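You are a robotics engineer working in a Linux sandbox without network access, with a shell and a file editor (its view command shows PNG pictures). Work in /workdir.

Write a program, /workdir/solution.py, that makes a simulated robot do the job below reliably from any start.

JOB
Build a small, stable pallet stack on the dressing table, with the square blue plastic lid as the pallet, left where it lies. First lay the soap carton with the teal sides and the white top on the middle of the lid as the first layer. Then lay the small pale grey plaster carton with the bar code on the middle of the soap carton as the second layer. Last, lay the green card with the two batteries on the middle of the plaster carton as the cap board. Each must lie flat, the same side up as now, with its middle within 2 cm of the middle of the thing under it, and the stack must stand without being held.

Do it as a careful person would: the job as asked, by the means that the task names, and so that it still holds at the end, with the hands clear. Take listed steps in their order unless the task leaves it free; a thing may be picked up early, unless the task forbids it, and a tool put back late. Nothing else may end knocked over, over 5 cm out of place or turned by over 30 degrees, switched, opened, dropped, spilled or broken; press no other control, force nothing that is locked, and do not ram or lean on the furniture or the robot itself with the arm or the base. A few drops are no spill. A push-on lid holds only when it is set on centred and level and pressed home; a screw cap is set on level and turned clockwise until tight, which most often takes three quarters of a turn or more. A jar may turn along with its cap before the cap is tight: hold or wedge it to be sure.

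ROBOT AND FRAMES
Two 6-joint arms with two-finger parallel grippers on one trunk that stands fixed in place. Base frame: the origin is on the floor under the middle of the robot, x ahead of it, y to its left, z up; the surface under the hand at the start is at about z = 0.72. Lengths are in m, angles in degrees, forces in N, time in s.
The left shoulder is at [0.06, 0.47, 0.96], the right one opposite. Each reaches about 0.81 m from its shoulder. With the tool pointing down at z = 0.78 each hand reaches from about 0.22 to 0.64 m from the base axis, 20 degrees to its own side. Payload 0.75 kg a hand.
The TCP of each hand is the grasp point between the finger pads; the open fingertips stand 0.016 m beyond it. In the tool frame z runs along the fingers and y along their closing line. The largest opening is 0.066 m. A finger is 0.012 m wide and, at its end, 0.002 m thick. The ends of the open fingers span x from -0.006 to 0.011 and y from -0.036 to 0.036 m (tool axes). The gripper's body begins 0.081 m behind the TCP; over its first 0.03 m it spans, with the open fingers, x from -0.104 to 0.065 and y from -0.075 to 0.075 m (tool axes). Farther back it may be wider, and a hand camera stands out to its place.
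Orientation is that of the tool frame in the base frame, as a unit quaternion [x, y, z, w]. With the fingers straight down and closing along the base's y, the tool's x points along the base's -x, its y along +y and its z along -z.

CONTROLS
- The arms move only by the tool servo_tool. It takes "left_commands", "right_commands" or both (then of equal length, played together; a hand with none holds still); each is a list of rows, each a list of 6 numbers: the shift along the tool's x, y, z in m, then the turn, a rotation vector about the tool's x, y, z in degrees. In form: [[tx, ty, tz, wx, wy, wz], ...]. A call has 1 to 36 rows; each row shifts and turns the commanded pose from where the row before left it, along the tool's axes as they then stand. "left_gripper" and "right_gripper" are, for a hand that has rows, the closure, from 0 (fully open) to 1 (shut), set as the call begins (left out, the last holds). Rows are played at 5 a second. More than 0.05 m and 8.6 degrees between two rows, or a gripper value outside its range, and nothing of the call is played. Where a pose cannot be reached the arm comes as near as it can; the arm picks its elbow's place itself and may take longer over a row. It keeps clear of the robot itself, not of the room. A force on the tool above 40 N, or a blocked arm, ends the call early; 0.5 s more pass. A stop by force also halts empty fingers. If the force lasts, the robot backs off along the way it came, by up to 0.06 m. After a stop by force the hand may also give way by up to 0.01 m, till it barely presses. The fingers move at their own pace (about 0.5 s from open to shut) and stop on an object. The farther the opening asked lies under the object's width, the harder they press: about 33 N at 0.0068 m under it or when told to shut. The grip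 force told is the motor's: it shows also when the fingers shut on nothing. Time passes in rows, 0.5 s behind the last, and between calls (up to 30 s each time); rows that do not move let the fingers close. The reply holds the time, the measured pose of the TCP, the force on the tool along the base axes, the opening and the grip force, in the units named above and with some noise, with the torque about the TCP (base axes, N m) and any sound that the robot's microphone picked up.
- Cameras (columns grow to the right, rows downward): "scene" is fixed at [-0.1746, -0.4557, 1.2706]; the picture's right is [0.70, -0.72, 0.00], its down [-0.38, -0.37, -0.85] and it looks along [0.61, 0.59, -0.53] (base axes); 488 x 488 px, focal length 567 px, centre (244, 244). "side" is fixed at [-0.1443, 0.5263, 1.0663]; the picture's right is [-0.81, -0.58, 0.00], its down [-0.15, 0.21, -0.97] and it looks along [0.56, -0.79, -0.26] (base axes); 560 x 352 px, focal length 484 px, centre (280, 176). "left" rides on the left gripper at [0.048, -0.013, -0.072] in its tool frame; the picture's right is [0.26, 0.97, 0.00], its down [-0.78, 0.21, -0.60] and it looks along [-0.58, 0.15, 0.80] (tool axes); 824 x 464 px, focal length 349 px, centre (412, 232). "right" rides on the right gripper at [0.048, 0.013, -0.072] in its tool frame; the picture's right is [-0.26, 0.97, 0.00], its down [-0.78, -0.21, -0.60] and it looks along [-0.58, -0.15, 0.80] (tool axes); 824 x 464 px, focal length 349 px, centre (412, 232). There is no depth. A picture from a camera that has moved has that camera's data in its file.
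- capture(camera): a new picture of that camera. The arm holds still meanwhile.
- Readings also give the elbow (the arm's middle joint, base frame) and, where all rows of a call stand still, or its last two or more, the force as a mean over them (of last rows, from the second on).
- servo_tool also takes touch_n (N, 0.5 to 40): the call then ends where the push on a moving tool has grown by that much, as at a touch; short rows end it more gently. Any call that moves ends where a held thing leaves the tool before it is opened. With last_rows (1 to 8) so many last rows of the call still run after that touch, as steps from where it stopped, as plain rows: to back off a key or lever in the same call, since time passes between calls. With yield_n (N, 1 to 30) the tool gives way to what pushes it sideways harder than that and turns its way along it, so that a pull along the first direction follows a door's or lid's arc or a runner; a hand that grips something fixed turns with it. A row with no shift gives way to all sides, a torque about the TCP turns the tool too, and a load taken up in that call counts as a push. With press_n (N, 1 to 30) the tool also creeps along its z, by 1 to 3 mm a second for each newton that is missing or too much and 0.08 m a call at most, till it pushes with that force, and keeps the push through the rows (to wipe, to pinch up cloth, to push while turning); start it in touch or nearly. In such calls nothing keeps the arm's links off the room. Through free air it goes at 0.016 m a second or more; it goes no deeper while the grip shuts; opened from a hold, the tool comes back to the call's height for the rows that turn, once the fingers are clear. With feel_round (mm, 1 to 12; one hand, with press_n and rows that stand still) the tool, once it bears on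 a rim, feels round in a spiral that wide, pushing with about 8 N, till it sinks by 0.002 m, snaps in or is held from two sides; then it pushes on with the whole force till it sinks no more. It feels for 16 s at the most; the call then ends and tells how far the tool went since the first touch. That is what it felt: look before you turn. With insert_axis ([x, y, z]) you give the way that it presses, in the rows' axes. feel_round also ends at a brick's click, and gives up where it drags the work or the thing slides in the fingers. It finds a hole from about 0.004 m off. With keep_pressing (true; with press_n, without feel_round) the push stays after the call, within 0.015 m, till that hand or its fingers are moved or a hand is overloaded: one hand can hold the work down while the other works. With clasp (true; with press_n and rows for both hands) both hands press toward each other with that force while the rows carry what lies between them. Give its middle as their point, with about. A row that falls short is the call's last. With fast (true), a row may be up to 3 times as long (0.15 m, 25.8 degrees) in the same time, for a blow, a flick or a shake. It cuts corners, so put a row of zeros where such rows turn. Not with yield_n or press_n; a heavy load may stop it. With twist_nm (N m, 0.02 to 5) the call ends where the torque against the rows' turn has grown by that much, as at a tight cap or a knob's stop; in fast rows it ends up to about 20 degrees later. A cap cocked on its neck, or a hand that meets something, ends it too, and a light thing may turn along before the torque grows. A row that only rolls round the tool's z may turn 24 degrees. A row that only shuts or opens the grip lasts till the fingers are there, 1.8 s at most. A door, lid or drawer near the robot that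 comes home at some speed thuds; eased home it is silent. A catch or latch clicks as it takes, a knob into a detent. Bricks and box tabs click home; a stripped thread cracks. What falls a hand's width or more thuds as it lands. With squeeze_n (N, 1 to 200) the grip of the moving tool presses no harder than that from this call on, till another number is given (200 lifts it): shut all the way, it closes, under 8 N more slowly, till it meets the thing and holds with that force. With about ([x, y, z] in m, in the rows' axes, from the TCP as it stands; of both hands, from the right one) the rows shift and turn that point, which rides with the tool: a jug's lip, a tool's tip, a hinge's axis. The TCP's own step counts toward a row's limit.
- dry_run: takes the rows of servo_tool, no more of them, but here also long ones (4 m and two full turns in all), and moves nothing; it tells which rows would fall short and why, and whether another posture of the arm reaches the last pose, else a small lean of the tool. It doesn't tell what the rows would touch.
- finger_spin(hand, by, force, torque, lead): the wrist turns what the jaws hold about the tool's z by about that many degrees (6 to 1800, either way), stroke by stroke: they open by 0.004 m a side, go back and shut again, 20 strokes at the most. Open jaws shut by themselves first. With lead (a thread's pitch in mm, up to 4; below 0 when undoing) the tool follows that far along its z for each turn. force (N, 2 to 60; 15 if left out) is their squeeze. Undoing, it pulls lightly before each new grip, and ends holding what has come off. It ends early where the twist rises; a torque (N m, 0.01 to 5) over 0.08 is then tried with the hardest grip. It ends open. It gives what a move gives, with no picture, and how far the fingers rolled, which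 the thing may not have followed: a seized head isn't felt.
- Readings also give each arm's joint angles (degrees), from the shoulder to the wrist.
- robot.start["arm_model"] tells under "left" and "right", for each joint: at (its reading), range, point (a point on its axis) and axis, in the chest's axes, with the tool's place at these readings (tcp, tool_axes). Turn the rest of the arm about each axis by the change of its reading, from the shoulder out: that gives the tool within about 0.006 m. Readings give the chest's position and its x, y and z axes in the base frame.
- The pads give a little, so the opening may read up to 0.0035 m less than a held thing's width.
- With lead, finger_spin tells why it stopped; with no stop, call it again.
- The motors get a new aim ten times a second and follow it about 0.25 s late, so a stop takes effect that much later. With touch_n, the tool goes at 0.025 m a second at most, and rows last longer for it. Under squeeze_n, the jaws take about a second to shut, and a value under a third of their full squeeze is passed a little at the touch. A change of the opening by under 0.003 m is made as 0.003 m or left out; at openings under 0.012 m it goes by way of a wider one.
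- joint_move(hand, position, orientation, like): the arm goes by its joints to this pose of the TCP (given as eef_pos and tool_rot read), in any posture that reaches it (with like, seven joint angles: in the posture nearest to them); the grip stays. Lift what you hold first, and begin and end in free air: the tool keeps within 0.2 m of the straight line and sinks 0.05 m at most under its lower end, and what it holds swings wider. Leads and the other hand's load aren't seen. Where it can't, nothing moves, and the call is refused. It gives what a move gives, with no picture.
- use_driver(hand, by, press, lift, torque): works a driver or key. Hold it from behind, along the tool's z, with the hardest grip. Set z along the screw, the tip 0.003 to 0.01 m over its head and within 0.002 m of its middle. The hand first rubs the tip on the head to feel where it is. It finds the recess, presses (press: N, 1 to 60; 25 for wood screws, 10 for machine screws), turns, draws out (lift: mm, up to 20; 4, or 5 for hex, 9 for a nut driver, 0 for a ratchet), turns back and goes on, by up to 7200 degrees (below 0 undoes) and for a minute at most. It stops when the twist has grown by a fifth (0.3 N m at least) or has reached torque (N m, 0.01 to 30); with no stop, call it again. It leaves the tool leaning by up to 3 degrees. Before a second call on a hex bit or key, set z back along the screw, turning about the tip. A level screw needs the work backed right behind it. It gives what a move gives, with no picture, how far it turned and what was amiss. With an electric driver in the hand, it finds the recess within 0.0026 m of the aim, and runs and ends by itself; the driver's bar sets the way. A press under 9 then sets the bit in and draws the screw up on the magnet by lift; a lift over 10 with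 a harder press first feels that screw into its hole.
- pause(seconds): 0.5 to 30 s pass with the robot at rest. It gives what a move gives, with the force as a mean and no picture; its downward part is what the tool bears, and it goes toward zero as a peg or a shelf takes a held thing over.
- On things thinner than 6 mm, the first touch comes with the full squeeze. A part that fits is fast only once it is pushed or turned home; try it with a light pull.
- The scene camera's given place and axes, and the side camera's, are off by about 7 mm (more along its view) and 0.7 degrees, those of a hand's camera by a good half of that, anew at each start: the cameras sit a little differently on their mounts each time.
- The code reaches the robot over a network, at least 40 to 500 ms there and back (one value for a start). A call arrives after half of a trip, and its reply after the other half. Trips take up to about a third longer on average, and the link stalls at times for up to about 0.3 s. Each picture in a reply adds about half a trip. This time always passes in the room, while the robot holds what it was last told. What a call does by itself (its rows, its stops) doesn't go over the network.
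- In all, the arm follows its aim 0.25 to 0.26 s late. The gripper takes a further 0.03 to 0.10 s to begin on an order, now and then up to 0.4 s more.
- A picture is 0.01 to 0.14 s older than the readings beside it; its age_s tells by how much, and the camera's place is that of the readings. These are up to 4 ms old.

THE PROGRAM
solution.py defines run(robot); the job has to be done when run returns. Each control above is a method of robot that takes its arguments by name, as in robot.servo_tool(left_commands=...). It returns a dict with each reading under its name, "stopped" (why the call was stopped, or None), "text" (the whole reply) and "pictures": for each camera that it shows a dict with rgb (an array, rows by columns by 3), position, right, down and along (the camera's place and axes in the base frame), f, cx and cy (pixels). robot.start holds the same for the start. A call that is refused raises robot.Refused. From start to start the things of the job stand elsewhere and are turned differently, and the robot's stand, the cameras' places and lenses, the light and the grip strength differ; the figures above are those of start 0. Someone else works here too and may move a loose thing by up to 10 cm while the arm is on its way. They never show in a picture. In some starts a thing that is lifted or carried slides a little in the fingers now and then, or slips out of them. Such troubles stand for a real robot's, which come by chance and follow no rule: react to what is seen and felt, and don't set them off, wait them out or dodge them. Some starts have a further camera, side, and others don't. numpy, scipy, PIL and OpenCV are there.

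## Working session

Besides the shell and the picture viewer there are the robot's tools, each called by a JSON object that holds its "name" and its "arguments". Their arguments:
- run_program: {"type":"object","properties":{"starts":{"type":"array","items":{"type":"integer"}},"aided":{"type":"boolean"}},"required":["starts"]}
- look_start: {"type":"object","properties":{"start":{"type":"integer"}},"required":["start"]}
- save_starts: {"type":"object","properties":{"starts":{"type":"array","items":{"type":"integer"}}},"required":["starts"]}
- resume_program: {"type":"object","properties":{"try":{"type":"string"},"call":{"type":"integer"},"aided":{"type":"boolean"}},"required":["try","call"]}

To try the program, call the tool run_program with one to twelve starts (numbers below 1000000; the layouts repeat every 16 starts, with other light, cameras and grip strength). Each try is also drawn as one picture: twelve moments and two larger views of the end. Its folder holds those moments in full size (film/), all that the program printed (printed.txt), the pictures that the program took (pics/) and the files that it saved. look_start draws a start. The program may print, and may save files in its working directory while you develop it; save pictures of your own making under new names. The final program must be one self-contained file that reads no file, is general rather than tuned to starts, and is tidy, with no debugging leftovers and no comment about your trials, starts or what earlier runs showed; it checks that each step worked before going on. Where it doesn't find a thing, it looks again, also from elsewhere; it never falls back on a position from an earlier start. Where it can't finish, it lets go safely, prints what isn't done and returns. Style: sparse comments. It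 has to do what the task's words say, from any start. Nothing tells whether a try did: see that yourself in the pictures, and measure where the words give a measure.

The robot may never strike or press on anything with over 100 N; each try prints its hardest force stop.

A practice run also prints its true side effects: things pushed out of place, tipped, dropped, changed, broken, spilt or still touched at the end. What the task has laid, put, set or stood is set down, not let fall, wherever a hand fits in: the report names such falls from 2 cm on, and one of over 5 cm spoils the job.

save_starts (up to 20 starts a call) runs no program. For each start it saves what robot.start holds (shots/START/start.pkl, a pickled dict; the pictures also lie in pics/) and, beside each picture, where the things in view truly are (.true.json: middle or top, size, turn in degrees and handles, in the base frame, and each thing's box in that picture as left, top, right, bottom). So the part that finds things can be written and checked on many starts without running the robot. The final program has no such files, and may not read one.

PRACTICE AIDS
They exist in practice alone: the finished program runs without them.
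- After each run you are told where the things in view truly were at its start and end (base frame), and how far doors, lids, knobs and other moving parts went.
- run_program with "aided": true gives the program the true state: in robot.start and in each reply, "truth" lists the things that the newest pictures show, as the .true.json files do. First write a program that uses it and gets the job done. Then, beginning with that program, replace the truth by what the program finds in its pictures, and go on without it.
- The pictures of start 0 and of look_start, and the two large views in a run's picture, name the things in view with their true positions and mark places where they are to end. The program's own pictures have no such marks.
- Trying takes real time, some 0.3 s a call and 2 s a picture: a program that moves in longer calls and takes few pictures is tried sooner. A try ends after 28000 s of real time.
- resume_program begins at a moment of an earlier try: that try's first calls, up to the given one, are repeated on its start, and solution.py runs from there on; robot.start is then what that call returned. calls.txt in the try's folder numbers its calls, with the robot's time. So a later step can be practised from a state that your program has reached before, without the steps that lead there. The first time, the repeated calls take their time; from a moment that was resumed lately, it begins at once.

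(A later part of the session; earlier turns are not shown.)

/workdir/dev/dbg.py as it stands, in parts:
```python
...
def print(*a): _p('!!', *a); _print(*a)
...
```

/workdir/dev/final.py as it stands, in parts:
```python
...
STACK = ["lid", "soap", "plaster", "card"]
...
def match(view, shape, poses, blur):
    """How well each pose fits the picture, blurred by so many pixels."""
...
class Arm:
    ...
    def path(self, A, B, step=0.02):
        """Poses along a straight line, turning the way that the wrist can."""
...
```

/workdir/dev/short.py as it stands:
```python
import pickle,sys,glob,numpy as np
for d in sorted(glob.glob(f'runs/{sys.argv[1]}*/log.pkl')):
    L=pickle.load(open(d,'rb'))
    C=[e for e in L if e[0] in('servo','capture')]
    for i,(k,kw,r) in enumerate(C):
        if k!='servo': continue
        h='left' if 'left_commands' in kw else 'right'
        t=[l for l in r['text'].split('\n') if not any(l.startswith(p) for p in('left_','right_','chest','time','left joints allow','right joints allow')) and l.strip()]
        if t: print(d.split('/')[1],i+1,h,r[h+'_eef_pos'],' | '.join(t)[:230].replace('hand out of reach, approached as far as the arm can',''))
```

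View /workdir/runs/009_start12/film.png

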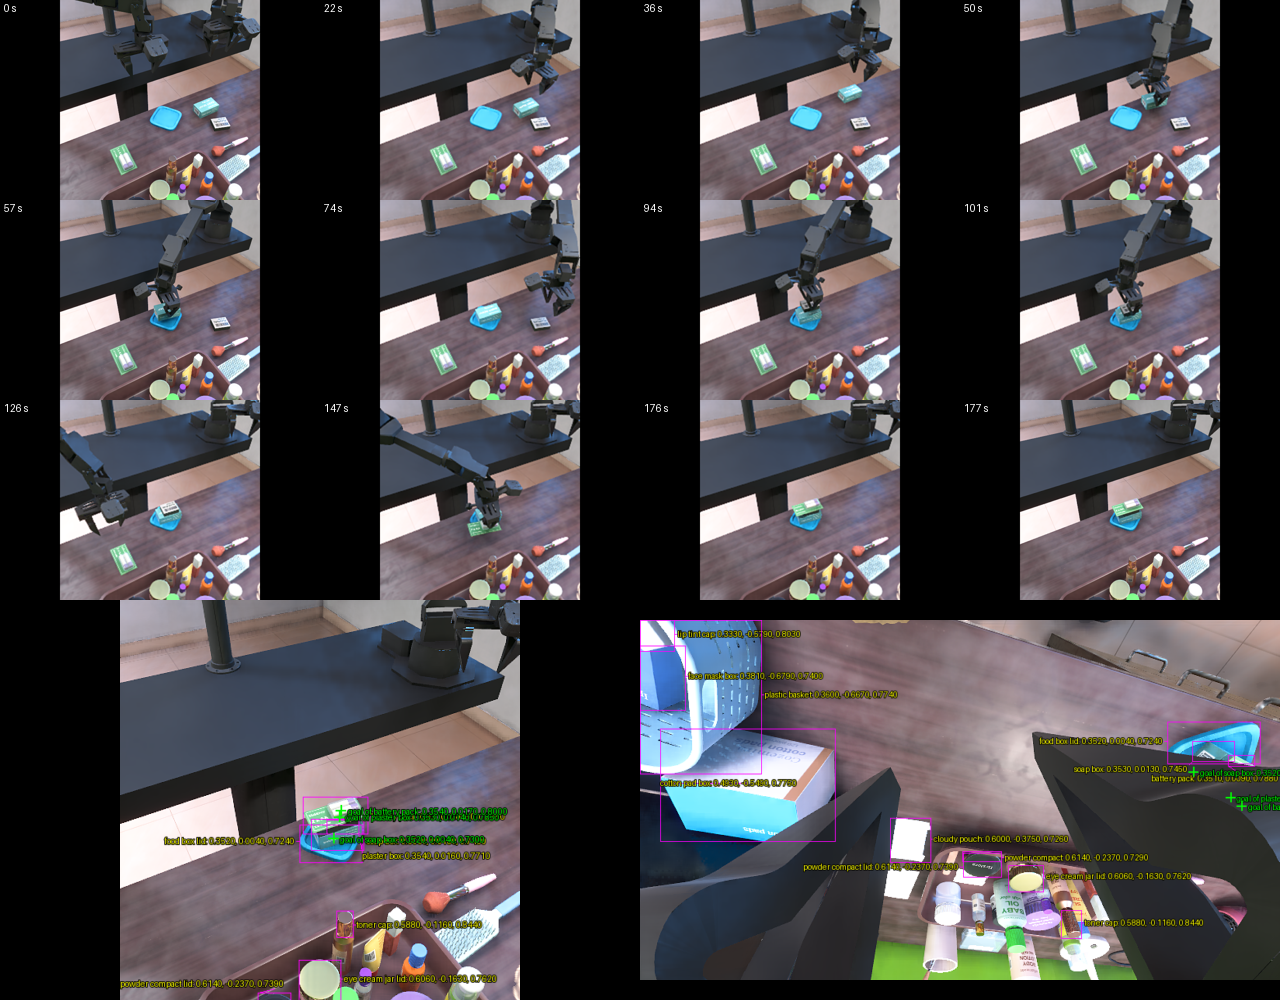

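{"name": "run_program", "arguments": {"starts": [100,101,102,103,104,105,106,107,108,109,110,111], "aided": true}}

```text
start 100: the program ran to its end; ended at 211 s after 96 calls; force stops 0; side effects: none; picture: runs/010_start100/film.png
truly, at the start (base frame, m): soap box middle [0.327, 0.247, 0.737], turned -90.0 degrees; food box lid middle [0.376, -0.063, 0.724], turned -90.0 degrees; plaster box middle [0.464, 0.052, 0.729], turned -50.0 degrees; battery pack middle [0.446, -0.158, 0.728], turned 0.0 degrees; toner cap middle [0.588, -0.116, 0.844], turned -40.0 degrees; powder brush middle [0.573, 0.133, 0.732], turned -32.0 degrees; toner bottle middle [0.588, -0.116, 0.79], turned -40.0 degrees; coral lip tint cap middle [0.6, -0.037, 0.804], turned -78.0 degrees; hair brush middle [0.635, 0.13, 0.732], turned -86.0 degrees; hair dryer middle [0.708, 0.393, 0.754], turned 90.0 degrees; sun cream tube middle [0.612, -0.081, 0.779], turned 105.0 degrees; eye cream jar lid middle [0.606, -0.163, 0.762], turned -90.0 degrees; violet perfume cap middle [0.64, -0.113, 0.788], turned -40.0 degrees; coral lip tint middle [0.6, -0.037, 0.758], turned -78.0 degrees; baby oil cap middle [0.674, -0.167, 0.837], turned -82.0 degrees; serum cap middle [0.657, -0.043, 0.81], turned -160.0 degrees
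truly, at the end (base frame, m): soap box middle [0.378, -0.065, 0.746], turned 135.0 degrees; food box lid middle [0.377, -0.064, 0.724], turned -90.0 degrees; plaster box middle [0.379, -0.06, 0.773], turned -45.0 degrees; battery pack middle [0.373, -0.056, 0.79], turned -45.0 degrees; lip tint cap middle [0.333, -0.579, 0.803], turned -65.0 degrees; cotton pad box middle [0.493, -0.549, 0.775], turned -90.0 degrees; face wash tube middle [0.312, -0.67, 0.782], turned 140.0 degrees; plastic basket middle [0.36, -0.667, 0.774], turned -103.0 degrees; cloudy pouch middle [0.6, -0.375, 0.726]; toner cap middle [0.588, -0.116, 0.844], turned -40.0 degrees; face mask box middle [0.381, -0.679, 0.74], turned -103.0 degrees; powder compact lid middle [0.614, -0.237, 0.739], turned to -0.0 degrees (shut 0.0, open 110.0); powder compact middle [0.614, -0.237, 0.729], turned -90.0 degrees; eye cream jar lid middle [0.606, -0.163, 0.762], turned -90.0 degrees; face mist bottle cap middle [0.38, -0.749, 0.843], turned 30.0 degrees; emery board middle [0.632, -0.289, 0.725], turned 0.0 degrees
truly, parts that move: hair dryer switch slides from 0 (shut) to 14 (open) mm: -0 at the start, -0 to -0 on the way, -0 at the end; powder compact lid turns from 0 (shut) to 110 (open) degrees: -0 at the start, -0 to -0 on the way, -0 at the end; television power button slides from 0 (shut) to 2 (open) mm: -0 at the start, -0 to -0 on the way, -0 at the end
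Done: the soap, the plaster and the card are stacked on the lid.
calls 96 real 212s

start 101: the program ran to its end; ended at 208 s after 98 calls; force stops 0; side effects: none; picture: runs/010_start101/film.png
truly, at the start (base frame, m): soap box middle [0.302, 0.117, 0.737], turned -90.0 degrees; food box lid middle [0.333, -0.126, 0.724], turned -145.0 degrees; plaster box middle [0.441, 0.047, 0.729], turned 95.0 degrees; battery pack middle [0.381, -0.271, 0.728], turned 0.0 degrees; toner cap middle [0.588, -0.216, 0.844], turned -40.0 degrees; coral lip tint cap middle [0.6, -0.137, 0.804], turned -78.0 degrees; toner bottle middle [0.588, -0.216, 0.79], turned -40.0 degrees; sun cream tube middle [0.612, -0.181, 0.779], turned 105.0 degrees; coral lip tint middle [0.6, -0.137, 0.758], turned -78.0 degrees; eye cream jar lid middle [0.606, -0.263, 0.762], turned -90.0 degrees; violet perfume cap middle [0.64, -0.213, 0.788], turned -40.0 degrees; serum cap middle [0.657, -0.143, 0.81], turned -160.0 degrees; sun cream tube cap middle [0.612, -0.181, 0.733], turned 105.0 degrees; baby oil cap middle [0.674, -0.267, 0.837], turned -82.0 degrees; eye cream jar middle [0.606, -0.263, 0.745], turned -90.0 degrees; violet perfume middle [0.64, -0.213, 0.759], turned -40.0 degrees
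truly, at the end (base frame, m): soap box middle [0.332, -0.128, 0.746], turned -100.0 degrees; food box lid middle [0.333, -0.126, 0.724], turned -145.0 degrees; plaster box middle [0.329, -0.126, 0.773], turned 95.0 degrees; battery pack middle [0.329, -0.135, 0.79], turned 95.0 degrees; toner cap middle [0.588, -0.216, 0.844], turned -40.0 degrees; television power button middle [0.531, -0.58, 0.759], slid to -0.0 (shut 0.0, open 0.002); toner bottle middle [0.588, -0.216, 0.79], turned -40.0 degrees; lip tint middle [0.333, -0.679, 0.757], turned -65.0 degrees; eye cream jar lid middle [0.606, -0.263, 0.762], turned -90.0 degrees; powder compact lid middle [0.613, -0.337, 0.739], turned to -0.0 degrees (shut 0.0, open 110.0); cotton pad box middle [0.492, -0.649, 0.775], turned -90.0 degrees; powder compact middle [0.614, -0.337, 0.729], turned -90.0 degrees; eye cream jar middle [0.606, -0.263, 0.745], turned -90.0 degrees; cloudy pouch middle [0.6, -0.475, 0.726]; baby oil cap middle [0.674, -0.267, 0.837], turned -82.0 degrees; sun cream tube middle [0.612, -0.181, 0.779], turned 105.0 degrees
truly, parts that move: television power button slides from 0 (shut) to 2 (open) mm: -0 at the start, -0 to -0 on the way, -0 at the end; powder compact lid turns from 0 (shut) to 110 (open) degrees: -0 at the start, -0 to -0 on the way, -0 at the end; top chest drawer slides from 0 (shut) to 328 (open) mm: 0 at the start, 0 to 0 on the way, 0 at the end; middle chest drawer slides from 0 (shut) to 328 (open) mm: 0 at the start, 0 to 0 on the way, 0 at the end
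Setback: the soap has moved.
Done: the soap, the plaster and the card are stacked on the lid.
calls 98 real 195s

start 102: the program ran to its end; ended at 259 s after 141 calls; force stops 0; side effects: none; picture: runs/010_start102/film.png
truly, at the start (base frame, m): soap box middle [0.425, 0.165, 0.737], turned -90.0 degrees; food box lid middle [0.396, -0.133, 0.724], turned -125.0 degrees; plaster box middle [0.505, 0.06, 0.729], turned 69.0 degrees; battery pack middle [0.374, -0.272, 0.728], turned 0.0 degrees; powder brush middle [0.573, 0.083, 0.732], turned -32.0 degrees; toner cap middle [0.588, -0.166, 0.844], turned -40.0 degrees; hair dryer middle [0.708, 0.343, 0.754], turned 90.0 degrees; coral lip tint cap middle [0.6, -0.087, 0.804], turned -78.0 degrees; hair brush middle [0.635, 0.08, 0.732], turned -86.0 degrees; hair dryer switch middle [0.726, 0.29, 0.769], slid to -0.0 (shut 0.0, open 0.014); toner bottle middle [0.588, -0.166, 0.79], turned -40.0 degrees; sun cream tube middle [0.612, -0.131, 0.779], turned 105.0 degrees; coral lip tint middle [0.6, -0.087, 0.758], turned -78.0 degrees; serum cap middle [0.657, -0.093, 0.81], turned -160.0 degrees; violet perfume cap middle [0.64, -0.163, 0.788], turned -40.0 degrees; eye cream jar lid middle [0.606, -0.213, 0.762], turned -90.0 degrees
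truly, at the end (base frame, m): soap box middle [0.398, -0.131, 0.746], turned -170.0 degrees; food box lid middle [0.397, -0.132, 0.724], turned -125.0 degrees; plaster box middle [0.396, -0.132, 0.773], turned 10.0 degrees; battery pack middle [0.39, -0.134, 0.79], turned 10.0 degrees; television power button middle [0.531, -0.53, 0.759], slid to -0.0 (shut 0.0, open 0.002); cotton pad box middle [0.492, -0.599, 0.775], turned -90.0 degrees; toner cap middle [0.588, -0.166, 0.844], turned -40.0 degrees; cloudy pouch middle [0.6, -0.425, 0.726]; toner bottle middle [0.588, -0.166, 0.79], turned -40.0 degrees; powder compact lid middle [0.614, -0.287, 0.739], turned to -0.0 degrees (shut 0.0, open 110.0); eye cream jar lid middle [0.606, -0.213, 0.762], turned -90.0 degrees; powder compact middle [0.614, -0.287, 0.729], turned -90.0 degrees; eye cream jar middle [0.606, -0.213, 0.745], turned -90.0 degrees; face wash tube middle [0.312, -0.72, 0.782], turned 140.0 degrees; emery board middle [0.632, -0.339, 0.725], turned 0.0 degrees; baby oil cap middle [0.674, -0.217, 0.837], turned -82.0 degrees
truly, parts that move: hair dryer switch slides from 0 (shut) to 14 (open) mm: -0 at the start, -0 to -0 on the way, -0 at the end; powder compact lid turns from 0 (shut) to 110 (open) degrees: -0 at the start, -0 to -0 on the way, -0 at the end; television power button slides from 0 (shut) to 2 (open) mm: -0 at the start, -0 to -0 on the way, -0 at the end
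Done: the soap, the plaster and the card are stacked on the lid.
calls 141 real 251s

start 103: the program ran to its end; ended at 286 s after 143 calls; force stops 0; side effects: none; picture: runs/010_start103/film.png
truly, at the start (base frame, m): soap box middle [0.398, 0.148, 0.737], turned -90.0 degrees; food box lid middle [0.389, -0.137, 0.724], turned -19.0 degrees; plaster box middle [0.43, 0.014, 0.729], turned -46.0 degrees; battery pack middle [0.458, -0.263, 0.728], turned 0.0 degrees; powder brush middle [0.573, 0.083, 0.732], turned -32.0 degrees; toner cap middle [0.588, -0.166, 0.844], turned -40.0 degrees; coral lip tint cap middle [0.6, -0.087, 0.804], turned -78.0 degrees; hair brush middle [0.635, 0.08, 0.732], turned -86.0 degrees; toner bottle middle [0.588, -0.166, 0.79], turned -40.0 degrees; coral lip tint middle [0.6, -0.087, 0.758], turned -78.0 degrees; sun cream tube middle [0.612, -0.131, 0.779], turned 105.0 degrees; hair dryer middle [0.708, 0.343, 0.754], turned 90.0 degrees; serum cap middle [0.657, -0.093, 0.81], turned -160.0 degrees; eye cream jar lid middle [0.606, -0.213, 0.762], turned -90.0 degrees; violet perfume cap middle [0.64, -0.163, 0.788], turned -40.0 degrees; baby oil cap middle [0.674, -0.217, 0.837], turned -82.0 degrees
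truly, at the end (base frame, m): soap box middle [0.395, -0.141, 0.746], turned -65.0 degrees; food box lid middle [0.391, -0.135, 0.724], turned -19.0 degrees; plaster box middle [0.396, -0.136, 0.773], turned -66.0 degrees; battery pack middle [0.39, -0.128, 0.79], turned -66.0 degrees; lip tint middle [0.333, -0.629, 0.757], turned -65.0 degrees; television power button middle [0.531, -0.53, 0.759], slid to -0.0 (shut 0.0, open 0.002); cotton pad box middle [0.492, -0.599, 0.775], turned -90.0 degrees; toner cap middle [0.588, -0.166, 0.844], turned -40.0 degrees; cloudy pouch middle [0.6, -0.425, 0.726]; powder compact lid middle [0.614, -0.287, 0.739], turned to -0.0 degrees (shut 0.0, open 110.0); eye cream jar lid middle [0.606, -0.213, 0.762], turned -90.0 degrees; toner bottle middle [0.588, -0.166, 0.79], turned -40.0 degrees; powder compact middle [0.614, -0.287, 0.729], turned -90.0 degrees; face wash tube middle [0.312, -0.72, 0.782], turned 140.0 degrees; eye cream jar middle [0.606, -0.213, 0.745], turned -90.0 degrees; emery board middle [0.632, -0.339, 0.725], turned 0.0 degrees
truly, parts that move: powder compact lid turns from 0 (shut) to 110 (open) degrees: -0 at the start, -0 to -0 on the way, -0 at the end; hair dryer switch slides from 0 (shut) to 14 (open) mm: -0 at the start, -0 to -0 on the way, -0 at the end; television power button slides from 0 (shut) to 2 (open) mm: -0 at the start, -0 to -0 on the way, -0 at the end
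Done: the soap, the plaster and the card are stacked on the lid.
calls 143 real 279s

start 104: the program ran to its end; ended at 330 s after 176 calls; force stops 0; side effects: none; picture: runs/010_start104/film.png
truly, at the start (base frame, m): soap box middle [0.407, 0.146, 0.737], turned -90.0 degrees; food box lid middle [0.458, -0.132, 0.724], turned -121.0 degrees; plaster box middle [0.47, 0.028, 0.729], turned 121.0 degrees; battery pack middle [0.388, -0.335, 0.728], turned 0.0 degrees; powder brush middle [0.573, 0.083, 0.732], turned -32.0 degrees; toner cap middle [0.588, -0.166, 0.844], turned -40.0 degrees; hair brush middle [0.635, 0.08, 0.732], turned -86.0 degrees; coral lip tint cap middle [0.6, -0.087, 0.804], turned -78.0 degrees; hair dryer middle [0.708, 0.343, 0.754], turned 90.0 degrees; toner bottle middle [0.588, -0.166, 0.79], turned -40.0 degrees; coral lip tint middle [0.6, -0.087, 0.758], turned -78.0 degrees; serum cap middle [0.657, -0.093, 0.81], turned -160.0 degrees; sun cream tube middle [0.612, -0.131, 0.779], turned 105.0 degrees; eye cream jar lid middle [0.606, -0.213, 0.762], turned -90.0 degrees; hair dryer switch middle [0.726, 0.29, 0.769], slid to -0.0 (shut 0.0, open 0.014); violet perfume cap middle [0.64, -0.163, 0.788], turned -40.0 degrees
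truly, at the end (base frame, m): soap box middle [0.462, -0.128, 0.746], turned -76.0 degrees; food box lid middle [0.46, -0.131, 0.724], turned -121.0 degrees; plaster box middle [0.465, -0.126, 0.773], turned 105.0 degrees; battery pack middle [0.466, -0.131, 0.79], turned 104.0 degrees; lip tint middle [0.333, -0.629, 0.757], turned -65.0 degrees; television power button middle [0.531, -0.53, 0.759], slid to -0.0 (shut 0.0, open 0.002); cotton pad box middle [0.492, -0.599, 0.775], turned -90.0 degrees; toner cap middle [0.588, -0.166, 0.844], turned -40.0 degrees; cloudy pouch middle [0.6, -0.425, 0.726]; powder compact lid middle [0.614, -0.287, 0.739], turned to -0.0 degrees (shut 0.0, open 110.0); toner bottle middle [0.588, -0.166, 0.79], turned -40.0 degrees; eye cream jar lid middle [0.606, -0.213, 0.762], turned -90.0 degrees; powder compact middle [0.614, -0.287, 0.729], turned -90.0 degrees; face wash tube middle [0.312, -0.72, 0.782], turned 140.0 degrees; eye cream jar middle [0.606, -0.213, 0.745], turned -90.0 degrees; emery board middle [0.632, -0.339, 0.725], turned 0.0 degrees
truly, parts that move: hair dryer switch slides from 0 (shut) to 14 (open) mm: -0 at the start, -0 to -0 on the way, -0 at the end; powder compact lid turns from 0 (shut) to 110 (open) degrees: -0 at the start, -0 to -0 on the way, -0 at the end; television power button slides from 0 (shut) to 2 (open) mm: -0 at the start, -0 to -0 on the way, -0 at the end
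Setback: the soap slipped out.
Setback: the card slipped out.
Done: the soap, the plaster and the card are stacked on the lid.
calls 176 real 317s

start 105: the program ran to its end; ended at 288 s after 141 calls; force stops 0; side effects: none; picture: runs/010_start105/film.png
truly, at the start (base frame, m): soap box middle [0.385, 0.179, 0.737], turned -90.0 degrees; food box lid middle [0.414, -0.099, 0.724], turned 30.0 degrees; plaster box middle [0.488, 0.068, 0.729], turned 140.0 degrees; battery pack middle [0.408, -0.252, 0.728], turned 0.0 degrees; powder brush middle [0.623, 0.133, 0.732], turned -32.0 degrees; toner cap middle [0.638, -0.116, 0.844], turned -40.0 degrees; coral lip tint cap middle [0.65, -0.037, 0.804], turned -78.0 degrees; toner bottle middle [0.638, -0.116, 0.79], turned -40.0 degrees; hair brush middle [0.685, 0.13, 0.732], turned -86.0 degrees; coral lip tint middle [0.65, -0.037, 0.758], turned -78.0 degrees; serum cap middle [0.707, -0.043, 0.81], turned -160.0 degrees; eye cream jar lid middle [0.656, -0.163, 0.762], turned -90.0 degrees; sun cream tube middle [0.662, -0.081, 0.779], turned 105.0 degrees; eye cream jar middle [0.656, -0.163, 0.745], turned -90.0 degrees; serum bottle middle [0.707, -0.043, 0.772], turned -160.0 degrees; sun cream tube cap middle [0.662, -0.081, 0.733], turned 105.0 degrees
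truly, at the end (base frame, m): soap box middle [0.414, -0.096, 0.746], turned -105.0 degrees; food box lid middle [0.415, -0.098, 0.724], turned 30.0 degrees; plaster box middle [0.416, -0.094, 0.773], turned 74.0 degrees; battery pack middle [0.416, -0.1, 0.79], turned 75.0 degrees; lip tint cap middle [0.383, -0.579, 0.803], turned -65.0 degrees; cotton pad box middle [0.543, -0.549, 0.775], turned -90.0 degrees; face wash tube middle [0.362, -0.67, 0.782], turned 140.0 degrees; television power button middle [0.581, -0.48, 0.759], slid to -0.0 (shut 0.0, open 0.002); plastic basket middle [0.41, -0.667, 0.774], turned -103.0 degrees; day cream tube middle [0.356, -0.703, 0.78], turned 161.0 degrees; face mask box middle [0.431, -0.679, 0.74], turned -103.0 degrees; body scrub tube middle [0.388, -0.73, 0.782], turned -171.0 degrees; face mist bottle button middle [0.43, -0.749, 0.848], slid to -0.0 (shut 0.0, open 0.005); face mist bottle cap middle [0.43, -0.749, 0.843], turned 30.0 degrees; cloudy pouch middle [0.65, -0.375, 0.726]; toner cap middle [0.638, -0.116, 0.844], turned -40.0 degrees
truly, parts that move: face mist bottle button slides from 0 (shut) to 5 (open) mm: -0 at the start, -0 to -0 on the way, -0 at the end; powder compact lid turns from 0 (shut) to 110 (open) degrees: -0 at the start, -0 to -0 on the way, -0 at the end; top chest drawer slides from 0 (shut) to 328 (open) mm: 0 at the start, 0 to 0 on the way, 0 at the end; television power button slides from 0 (shut) to 2 (open) mm: -0 at the start, -0 to -0 on the way, -0 at the end
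Done: the soap, the plaster and the card are stacked on the lid.
calls 141 real 266s

start 106: the program ran to its end; ended at 203 s after 93 calls; force stops 0; side effects: none; picture: runs/010_start106/film.png
truly, at the start (base frame, m): soap box middle [0.393, 0.167, 0.737], turned -90.0 degrees; food box lid middle [0.378, -0.05, 0.724], turned 115.0 degrees; plaster box middle [0.547, 0.131, 0.729], turned -20.0 degrees; battery pack middle [0.494, -0.205, 0.728], turned 0.0 degrees; toner cap middle [0.638, -0.166, 0.844], turned -40.0 degrees; powder brush middle [0.623, 0.083, 0.732], turned -32.0 degrees; coral lip tint cap middle [0.65, -0.087, 0.804], turned -78.0 degrees; toner bottle middle [0.638, -0.166, 0.79], turned -40.0 degrees; top chest drawer middle [0.512, 0.139, 0.588], slid to 0.0 (shut 0.0, open 0.328); sun cream tube middle [0.662, -0.131, 0.779], turned 105.0 degrees; hair brush middle [0.685, 0.08, 0.732], turned -86.0 degrees; coral lip tint middle [0.65, -0.087, 0.758], turned -78.0 degrees; eye cream jar lid middle [0.656, -0.213, 0.762], turned -90.0 degrees; hair dryer middle [0.758, 0.343, 0.754], turned 90.0 degrees; violet perfume cap middle [0.69, -0.163, 0.788], turned -40.0 degrees; serum cap middle [0.707, -0.093, 0.81], turned -160.0 degrees
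truly, at the end (base frame, m): soap box middle [0.375, -0.054, 0.746], turned -21.0 degrees; food box lid middle [0.378, -0.05, 0.724], turned 115.0 degrees; plaster box middle [0.377, -0.052, 0.773], turned -20.0 degrees; battery pack middle [0.371, -0.049, 0.79], turned -20.0 degrees; lip tint middle [0.383, -0.629, 0.757], turned -65.0 degrees; cotton pad box middle [0.542, -0.599, 0.775], turned -90.0 degrees; toner cap middle [0.638, -0.166, 0.844], turned -40.0 degrees; plastic basket middle [0.41, -0.717, 0.774], turned -103.0 degrees; cloudy pouch middle [0.65, -0.425, 0.726]; toner bottle middle [0.638, -0.166, 0.79], turned -40.0 degrees; eye cream jar lid middle [0.656, -0.213, 0.762], turned -90.0 degrees; powder compact lid middle [0.664, -0.287, 0.739], turned to -0.0 degrees (shut 0.0, open 110.0); powder compact middle [0.664, -0.287, 0.729], turned -90.0 degrees; eye cream jar middle [0.656, -0.213, 0.745], turned -90.0 degrees
truly, parts that move: top chest drawer slides from 0 (shut) to 328 (open) mm: 0 at the start, 0 to 0 on the way, 0 at the end; powder compact lid turns from 0 (shut) to 110 (open) degrees: -0 at the start, -0 to -0 on the way, -0 at the end; hair dryer switch slides from 0 (shut) to 14 (open) mm: -0 at the start, -0 to -0 on the way, -0 at the end; channel down button slides from 0 (shut) to 2 (open) mm: -0 at the start, -0 to -0 on the way, -0 at the end; middle chest drawer slides from 0 (shut) to 328 (open) mm: 0 at the start, 0 to 0 on the way, 0 at the end; television power button slides from 0 (shut) to 2 (open) mm: -0 at the start, -0 to -0 on the way, -0 at the end
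Done: the soap, the plaster and the card are stacked on the lid.
calls 93 real 191s

start 107: the program ran to its end; ended at 211 s after 106 calls; force stops 0; side effects: none; picture: runs/010_start107/film.png
truly, at the start (base frame, m): soap box middle [0.392, 0.078, 0.737], turned -90.0 degrees; food box lid middle [0.367, -0.076, 0.724], turned 110.0 degrees; plaster box middle [0.472, 0.07, 0.729], turned -171.0 degrees; battery pack middle [0.423, -0.347, 0.728], turned 0.0 degrees; toner cap middle [0.588, -0.166, 0.844], turned -40.0 degrees; toner bottle middle [0.588, -0.166, 0.79], turned -40.0 degrees; coral lip tint cap middle [0.6, -0.087, 0.804], turned -78.0 degrees; eye cream jar lid middle [0.606, -0.213, 0.762], turned -90.0 degrees; sun cream tube middle [0.612, -0.131, 0.779], turned 105.0 degrees; powder brush middle [0.573, 0.083, 0.732], turned -32.0 degrees; baby oil cap middle [0.674, -0.217, 0.837], turned -82.0 degrees; violet perfume cap middle [0.64, -0.163, 0.788], turned -40.0 degrees; eye cream jar middle [0.606, -0.213, 0.745], turned -90.0 degrees; coral lip tint middle [0.6, -0.087, 0.758], turned -78.0 degrees; serum cap middle [0.657, -0.093, 0.81], turned -160.0 degrees; powder compact lid middle [0.614, -0.287, 0.739], turned to -0.0 degrees (shut 0.0, open 110.0)
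truly, at the end (base frame, m): soap box middle [0.369, -0.078, 0.746], turned 155.0 degrees; food box lid middle [0.368, -0.074, 0.724], turned 110.0 degrees; plaster box middle [0.369, -0.075, 0.773], turned 140.0 degrees; battery pack middle [0.365, -0.07, 0.79], turned -40.0 degrees; television power button middle [0.531, -0.53, 0.759], slid to -0.0 (shut 0.0, open 0.002); toner cap middle [0.588, -0.166, 0.844], turned -40.0 degrees; cotton pad box middle [0.492, -0.599, 0.775], turned -90.0 degrees; toner bottle middle [0.588, -0.166, 0.79], turned -40.0 degrees; cloudy pouch middle [0.6, -0.425, 0.726]; eye cream jar lid middle [0.606, -0.213, 0.762], turned -90.0 degrees; powder compact lid middle [0.614, -0.287, 0.739], turned to -0.0 degrees (shut 0.0, open 110.0); powder compact middle [0.614, -0.287, 0.729], turned -90.0 degrees; eye cream jar middle [0.606, -0.213, 0.745], turned -90.0 degrees; face wash tube middle [0.312, -0.72, 0.782], turned 140.0 degrees; emery board middle [0.632, -0.339, 0.725], turned 0.0 degrees; baby oil cap middle [0.674, -0.217, 0.837], turned -82.0 degrees
truly, parts that move: powder compact lid turns from 0 (shut) to 110 (open) degrees: -0 at the start, -0 to -0 on the way, -0 at the end; hair dryer switch slides from 0 (shut) to 14 (open) mm: -0 at the start, -0 to -0 on the way, -0 at the end; television power button slides from 0 (shut) to 2 (open) mm: -0 at the start, -0 to -0 on the way, -0 at the end
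Setback: the plaster is not where it was.
Done: the soap, the plaster and the card are stacked on the lid.
calls 106 real 208s

start 108: the program ran to its end; ended at 187 s after 91 calls; force stops 0; side effects: none; picture: runs/010_start108/film.png
truly, at the start (base frame, m): soap box middle [0.39, 0.165, 0.737], turned -90.0 degrees; food box lid middle [0.351, 0.005, 0.724], turned -54.0 degrees; plaster box middle [0.479, 0.165, 0.729], turned -108.0 degrees; battery pack middle [0.438, -0.208, 0.728], turned 0.0 degrees; toner cap middle [0.588, -0.116, 0.844], turned -40.0 degrees; powder brush middle [0.573, 0.133, 0.732], turned -32.0 degrees; coral lip tint cap middle [0.6, -0.037, 0.804], turned -78.0 degrees; toner bottle middle [0.588, -0.116, 0.79], turned -40.0 degrees; sun cream tube middle [0.612, -0.081, 0.779], turned 105.0 degrees; hair brush middle [0.635, 0.13, 0.732], turned -86.0 degrees; coral lip tint middle [0.6, -0.037, 0.758], turned -78.0 degrees; eye cream jar lid middle [0.606, -0.163, 0.762], turned -90.0 degrees; violet perfume cap middle [0.64, -0.113, 0.788], turned -40.0 degrees; serum cap middle [0.657, -0.043, 0.81], turned -160.0 degrees; sun cream tube cap middle [0.612, -0.081, 0.733], turned 105.0 degrees; hair dryer middle [0.708, 0.393, 0.754], turned 90.0 degrees
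truly, at the end (base frame, m): soap box middle [0.353, 0.005, 0.746], turned -98.0 degrees; food box lid middle [0.353, 0.004, 0.724], turned -54.0 degrees; plaster box middle [0.355, -0.001, 0.773], turned -97.0 degrees; battery pack middle [0.353, -0.005, 0.79], turned 82.0 degrees; lip tint cap middle [0.333, -0.579, 0.803], turned -65.0 degrees; cotton pad box middle [0.493, -0.549, 0.775], turned -90.0 degrees; face wash tube middle [0.312, -0.67, 0.782], turned 140.0 degrees; plastic basket middle [0.36, -0.667, 0.774], turned -103.0 degrees; cloudy pouch middle [0.6, -0.375, 0.726]; day cream tube middle [0.306, -0.703, 0.78], turned 161.0 degrees; toner cap middle [0.588, -0.116, 0.844], turned -40.0 degrees; face mask box middle [0.381, -0.679, 0.74], turned -103.0 degrees; powder compact lid middle [0.614, -0.237, 0.739], turned to -0.0 degrees (shut 0.0, open 110.0); face mist bottle button middle [0.38, -0.749, 0.848], slid to -0.0 (shut 0.0, open 0.005); face mist bottle cap middle [0.38, -0.749, 0.843], turned 30.0 degrees; powder compact middle [0.614, -0.237, 0.729], turned -90.0 degrees
truly, parts that move: powder compact lid turns from 0 (shut) to 110 (open) degrees: -0 at the start, -0 to -0 on the way, -0 at the end; top chest drawer slides from 0 (shut) to 328 (open) mm: 0 at the start, 0 to 0 on the way, 0 at the end; face mist bottle button slides from 0 (shut) to 5 (open) mm: -0 at the start, -0 to -0 on the way, -0 at the end
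Done: the soap, the plaster and the card are stacked on the lid.
calls 91 real 183s

start 109: the program ran to its end; ended at 256 s after 114 calls; force stops 0; side effects: none; picture: runs/010_start109/film.png
truly, at the start (base frame, m): soap box middle [0.321, 0.136, 0.737], turned -90.0 degrees; food box lid middle [0.369, -0.177, 0.724], turned 146.0 degrees; plaster box middle [0.444, -0.047, 0.729], turned -106.0 degrees; battery pack middle [0.33, -0.405, 0.728], turned 0.0 degrees; toner cap middle [0.538, -0.216, 0.844], turned -40.0 degrees; toner bottle middle [0.538, -0.216, 0.79], turned -40.0 degrees; coral lip tint cap middle [0.55, -0.137, 0.804], turned -78.0 degrees; eye cream jar lid middle [0.556, -0.263, 0.762], turned -90.0 degrees; sun cream tube middle [0.562, -0.181, 0.779], turned 105.0 degrees; baby oil cap middle [0.624, -0.267, 0.837], turned -82.0 degrees; violet perfume cap middle [0.59, -0.213, 0.788], turned -40.0 degrees; powder brush middle [0.523, 0.033, 0.732], turned -32.0 degrees; serum cap middle [0.607, -0.143, 0.81], turned -160.0 degrees; eye cream jar middle [0.556, -0.263, 0.745], turned -90.0 degrees; coral lip tint middle [0.55, -0.137, 0.758], turned -78.0 degrees; violet perfume middle [0.59, -0.213, 0.759], turned -40.0 degrees
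truly, at the end (base frame, m): soap box middle [0.374, -0.176, 0.746], turned -79.0 degrees; food box lid middle [0.37, -0.176, 0.724], turned 146.0 degrees; plaster box middle [0.375, -0.177, 0.773], turned -79.0 degrees; battery pack middle [0.379, -0.183, 0.79], turned 101.0 degrees; toner cap middle [0.538, -0.216, 0.844], turned -40.0 degrees; toner bottle middle [0.538, -0.216, 0.79], turned -40.0 degrees; eye cream jar lid middle [0.556, -0.263, 0.762], turned -90.0 degrees; powder compact lid middle [0.564, -0.337, 0.739], turned to -0.0 degrees (shut 0.0, open 110.0); television power button middle [0.481, -0.58, 0.759], slid to -0.0 (shut 0.0, open 0.002); eye cream jar middle [0.556, -0.263, 0.745], turned -90.0 degrees; powder compact middle [0.564, -0.337, 0.729], turned -90.0 degrees; baby oil cap middle [0.624, -0.267, 0.837], turned -82.0 degrees; cloudy pouch middle [0.55, -0.475, 0.726]; sun cream tube middle [0.562, -0.181, 0.779], turned 105.0 degrees; violet perfume cap middle [0.59, -0.213, 0.788], turned -40.0 degrees; coral lip tint cap middle [0.55, -0.137, 0.804], turned -78.0 degrees
truly, parts that move: hair dryer switch slides from 0 (shut) to 14 (open) mm: -0 at the start, -0 to -0 on the way, -0 at the end; top chest drawer slides from 0 (shut) to 328 (open) mm: 0 at the start, 0 to 0 on the way, 0 at the end; powder compact lid turns from 0 (shut) to 110 (open) degrees: -0 at the start, -0 to -0 on the way, -0 at the end; television power button slides from 0 (shut) to 2 (open) mm: -0 at the start, -0 to -0 on the way, -0 at the end; middle chest drawer slides from 0 (shut) to 328 (open) mm: 0 at the start, 0 to 0 on the way, 0 at the end
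Done: the soap, the plaster and the card are stacked on the lid.
calls 114 real 245s

start 110: the program ran to its end; ended at 250 s after 110 calls; force stops 0; side effects: none; picture: runs/010_start110/film.png
truly, at the start (base frame, m): soap box middle [0.427, 0.21, 0.737], turned -90.0 degrees; food box lid middle [0.41, -0.027, 0.724], turned -75.0 degrees; plaster box middle [0.438, 0.094, 0.729], turned -107.0 degrees; battery pack middle [0.375, -0.377, 0.728], turned 0.0 degrees; toner cap middle [0.588, -0.166, 0.844], turned -40.0 degrees; coral lip tint cap middle [0.6, -0.087, 0.804], turned -78.0 degrees; toner bottle middle [0.588, -0.166, 0.79], turned -40.0 degrees; sun cream tube middle [0.612, -0.131, 0.779], turned 105.0 degrees; coral lip tint middle [0.6, -0.087, 0.758], turned -78.0 degrees; serum cap middle [0.657, -0.093, 0.81], turned -160.0 degrees; violet perfume cap middle [0.64, -0.163, 0.788], turned -40.0 degrees; eye cream jar lid middle [0.606, -0.213, 0.762], turned -90.0 degrees; powder brush middle [0.573, 0.083, 0.732], turned -32.0 degrees; sun cream tube cap middle [0.612, -0.131, 0.733], turned 105.0 degrees; baby oil cap middle [0.674, -0.217, 0.837], turned -82.0 degrees; eye cream jar middle [0.606, -0.213, 0.745], turned -90.0 degrees
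truly, at the end (base frame, m): soap box middle [0.412, -0.026, 0.746], turned -30.0 degrees; food box lid middle [0.411, -0.028, 0.724], turned -75.0 degrees; plaster box middle [0.414, -0.026, 0.773], turned 149.0 degrees; battery pack middle [0.417, -0.028, 0.79], turned 134.0 degrees; lip tint cap middle [0.333, -0.629, 0.803], turned -65.0 degrees; television power button middle [0.531, -0.53, 0.759], slid to -0.0 (shut 0.0, open 0.002); cotton pad box middle [0.492, -0.599, 0.775], turned -90.0 degrees; toner cap middle [0.588, -0.166, 0.844], turned -40.0 degrees; cloudy pouch middle [0.6, -0.425, 0.726]; toner bottle middle [0.588, -0.166, 0.79], turned -40.0 degrees; eye cream jar lid middle [0.606, -0.213, 0.762], turned -90.0 degrees; powder compact lid middle [0.614, -0.287, 0.739], turned to -0.0 degrees (shut 0.0, open 110.0); powder compact middle [0.614, -0.287, 0.729], turned -90.0 degrees; face wash tube middle [0.312, -0.72, 0.782], turned 140.0 degrees; eye cream jar middle [0.606, -0.213, 0.745], turned -90.0 degrees; emery board middle [0.632, -0.339, 0.725], turned 0.0 degrees
truly, parts that move: powder compact lid turns from 0 (shut) to 110 (open) degrees: -0 at the start, -0 to -0 on the way, -0 at the end; television power button slides from 0 (shut) to 2 (open) mm: -0 at the start, -0 to -0 on the way, -0 at the end; top chest drawer slides from 0 (shut) to 328 (open) mm: 0 at the start, 0 to 0 on the way, 0 at the end; hair dryer switch slides from 0 (shut) to 14 (open) mm: -0 at the start, -0 to -0 on the way, -0 at the end; channel down button slides from 0 (shut) to 2 (open) mm: -0 at the start, -0 to -0 on the way, -0 at the end; middle chest drawer slides from 0 (shut) to 328 (open) mm: 0 at the start, 0 to 0 on the way, 0 at the end
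Setback: the plaster is not where it was.
Done: the soap, the plaster and the card are stacked on the lid.
calls 110 real 244s

start 111: the program ran to its end; ended at 206 s after 93 calls; force stops 0; side effects: none; picture: runs/010_start111/film.png
truly, at the start (base frame, m): soap box middle [0.322, 0.045, 0.737], turned -90.0 degrees; food box lid middle [0.343, -0.088, 0.724], turned 113.0 degrees; plaster box middle [0.44, 0.108, 0.729], turned -70.0 degrees; battery pack middle [0.383, -0.39, 0.728], turned 0.0 degrees; toner cap middle [0.588, -0.166, 0.844], turned -40.0 degrees; toner bottle middle [0.588, -0.166, 0.79], turned -40.0 degrees; eye cream jar lid middle [0.606, -0.213, 0.762], turned -90.0 degrees; coral lip tint cap middle [0.6, -0.087, 0.804], turned -78.0 degrees; sun cream tube middle [0.612, -0.131, 0.779], turned 105.0 degrees; baby oil cap middle [0.674, -0.217, 0.837], turned -82.0 degrees; eye cream jar middle [0.606, -0.213, 0.745], turned -90.0 degrees; violet perfume cap middle [0.64, -0.163, 0.788], turned -40.0 degrees; powder compact lid middle [0.614, -0.287, 0.739], turned to -0.0 degrees (shut 0.0, open 110.0); powder compact middle [0.614, -0.287, 0.729], turned -90.0 degrees; coral lip tint middle [0.6, -0.087, 0.758], turned -78.0 degrees; violet perfume middle [0.64, -0.163, 0.759], turned -40.0 degrees
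truly, at the end (base frame, m): soap box middle [0.346, -0.084, 0.746], turned -114.0 degrees; food box lid middle [0.344, -0.087, 0.724], turned 113.0 degrees; plaster box middle [0.346, -0.083, 0.773], turned -83.0 degrees; battery pack middle [0.341, -0.087, 0.79], turned 95.0 degrees; lip tint middle [0.333, -0.629, 0.757], turned -65.0 degrees; television power button middle [0.531, -0.53, 0.759], slid to -0.0 (shut 0.0, open 0.002); cotton pad box middle [0.492, -0.599, 0.775], turned -90.0 degrees; toner cap middle [0.588, -0.166, 0.844], turned -40.0 degrees; hair oil bottle middle [0.31, -0.679, 0.758], turned -50.0 degrees; cloudy pouch middle [0.6, -0.425, 0.726]; toner bottle middle [0.588, -0.166, 0.79], turned -40.0 degrees; eye cream jar lid middle [0.606, -0.213, 0.762], turned -90.0 degrees; powder compact lid middle [0.614, -0.287, 0.739], turned to -0.0 degrees (shut 0.0, open 110.0); powder compact middle [0.614, -0.287, 0.729], turned -90.0 degrees; face wash tube middle [0.312, -0.72, 0.782], turned 140.0 degrees; eye cream jar middle [0.606, -0.213, 0.745], turned -90.0 degrees
truly, parts that move: powder compact lid turns from 0 (shut) to 110 (open) degrees: -0 at the start, -0 to -0 on the way, -0 at the end; hair dryer switch slides from 0 (shut) to 14 (open) mm: -0 at the start, -0 to -0 on the way, -0 at the end; television power button slides from 0 (shut) to 2 (open) mm: -0 at the start, -0 to -0 on the way, -0 at the end
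Done: the soap, the plaster and the card are stacked on the lid.
calls 93 real 196s
```

```bash
cd /workdir; grep -B6 -A7 '!! Set' runs/010_start104/notes.txt | cut -c1-170; python3 dev/short.py 01; cat > dev/near.py <<'E'
import sys,glob,pickle,re,collections
sys.path.insert(0,'dev')
from final import *
names=STACK
for d in sorted(sum((glob.glob(f'runs/{p}*/notes.txt') for p in sys.argv[1:]),[])):
    out=[]
    for l in open(d):
        if l.count('|')!=4: continue
        head,*cols=l.split('|')
        for k,c in zip(names,cols):
            m=re.match(r'(H?)([-+x])(?:([\d.]+)/([\d.]+))?',c); held,st,q,sh=m.groups()
            rest=c[m.end():].split(' hold')[0].rstrip('\n')
            try: e=[float(rest[1+3*i:4+3*i]) for i in range(3)]
            except: e=None
            cam=head.split()[-1]; n=head.split()[0]
            big=e and max(map(abs,e))
            if st=='+' and big and 5<big: out.append(f'{n}{cam} {held}{k} err{[int(x) for x in e]} q{q}')
            if st=='x' and (big is None or big<10) : out.append(f'{n}{cam} x{k} {q}/{sh}')
            if held and q and float(q)<0.72: out.append(f'{n}{cam} H{k} q{q}')
    print(d.split('/')[1],'; '.join(out)[:330])
E
python3 dev/near.py 009 010
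```

```text
 35 pick12.clos5   ri |- |+1.02/0.9   1  0 -0 |+1.00/0.2   1 -1 -1 |-  -0  0 -1
         37 mv pick16             n3 err [ -2.6  -2.9 -10.8] F11 gap 51.7
 38 put_3          ri |- |H+1.01/0.8   0  1 -1 |-   1 -1 -1 |-  -0  0 -1 hold [ 2.3 -0.   8. ] -10
PLACE lid 45 
   STOP put_12.trav stopped in row 6 (right hand): the held thing left the tool; the commanded pose is now the measured one
         39 mv put_12.trav        n11 err [ -9.5 139.5   2.3] F2 gap 26.9
!! Setback: the soap slipped out.
         40 mv reco               n5 err [-1.  -0.1  1.1] F9 gap 0.0
         42 mv reco               n1 err [-0.   0.4  1.4] F14 gap 66.0
 43 reco           ri |- |+1.05/0.8   1 -1 -0 |+0.94/0.9   1 -1 -1 |-  -1  0 -1
PICK soap -> lid right [0. 0. 0.] cost 0.3 0.8s
         44 mv pick5.trav         n4 err [-1.1  1.5  3.1] F24 gap 66.0
 45 pick8          ri |+1.03/0.2 |+1.00/1.0   0  1 -0 |+0.96/0.7   1  0 -1 |-  -1  1 -1
         46 mv pick11.clos4.sett  n5 err [1.6 2.2 1.2] F27 gap 66.0
--
138 pick12.clos5   ri |- |-   1 -0 -0 |-   1  1 -2 |+1.31/0.6  -0 -0 -1
        140 mv pick16             n3 err [ 0.5 -1.  -1. ] F16 gap 35.7
141 put_3          ri |- |-   1 -0 -0 |-   1  1 -2 |H+1.32/0.4  -1  1 -1 hold [22.1 -3.1 12.8] 0
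PLACE plaster 0 
   STOP put_12.trav stopped in row 36 (right hand): the held thing left the tool; the commanded pose is now the measured one
        142 mv put_12.trav        n23 err [ -9.3 -18.2 -29.6] F5 gap 1.4
!! Setback: the card slipped out.
        143 mv reco               n5 err [ 0.1 -4.3  0.1] F10 gap 0.0
        145 mv reco               n1 err [0.3 0.1 0.4] F7 gap 66.0
146 reco           ri |+0.99/0.6 |+0.72/0.7   1 -0 -0 |+0.98/1.0   1  1 -2 |+1.18/0.6   0  0 -1
PICK card -> plaster right [  0. -10.   0.] cost 0.0 0.4s
        147 mv pick5.trav         n5 err [ 1.4 -2.   1. ] F17 gap 66.0
149 pick8          ri |+0.88/0.4 |+0.77/0.7   1 -1 -0 |+0.88/1.0   1  1 -2 |+1.09/1.0   1  0 -1
        150 mv pick11.clos4.sett  n7 err [ 0.7 -1.2 -0.5] F15 gap 47.9
010_start104 39 right [0.4016, -0.0322, 0.7769] stopped in row 6 (right hand): the held thing left the tool; the commanded pose is now the measured one
010_start104 142 right [0.449, -0.2566, 0.7937] stopped in row 36 (right hand): the held thing left the tool; the commanded pose is now the measured one
009_start10 5le soap err[3, 11, 0] q1.03
009_start11 88sc xsoap 0.54/0.6
009_start12 
009_start13 66ri Hplaster q0.70
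009_start14 
009_start15 
009_start5 
009_start9 
010_start100 15le Hsoap err[3, 8, 5] q0.97; 78sc xplaster 0.52/0.5; 79sc xplaster 0.66/0.5
010_start101 
010_start102 140sc xcard 0.65/1.0
010_start103 41ri Hsoap err[-4, 5, 6] q0.84; 46ri Hsoap err[-4, 5, 6] q0.83; 51ri Hsoap err[1, 6, -1] q0.81
010_start104 9le xcard 0.49/0.8; 57ri Hsoap q0.57; 93le xcard 0.59/1.0
010_start105 90ri Hplaster q0.69
010_start106 15le Hsoap err[1, 6, -4] q0.94; 19le Hsoap err[1, 6, -5] q0.98; 25le Hsoap err[1, 6, -3] q0.86
010_start107 13ri Hsoap q0.53; 16ri Hsoap q0.54; 19ri Hsoap q0.61; 27ri Hsoap err[2, 6, 1] q0.87
010_start108 
010_start109 67ri Hplaster q0.66
010_start110 7le xcard 0.57/1.0; 12le xcard 0.48/0.9; 38le xcard 0.56/0.9
010_start111 
```

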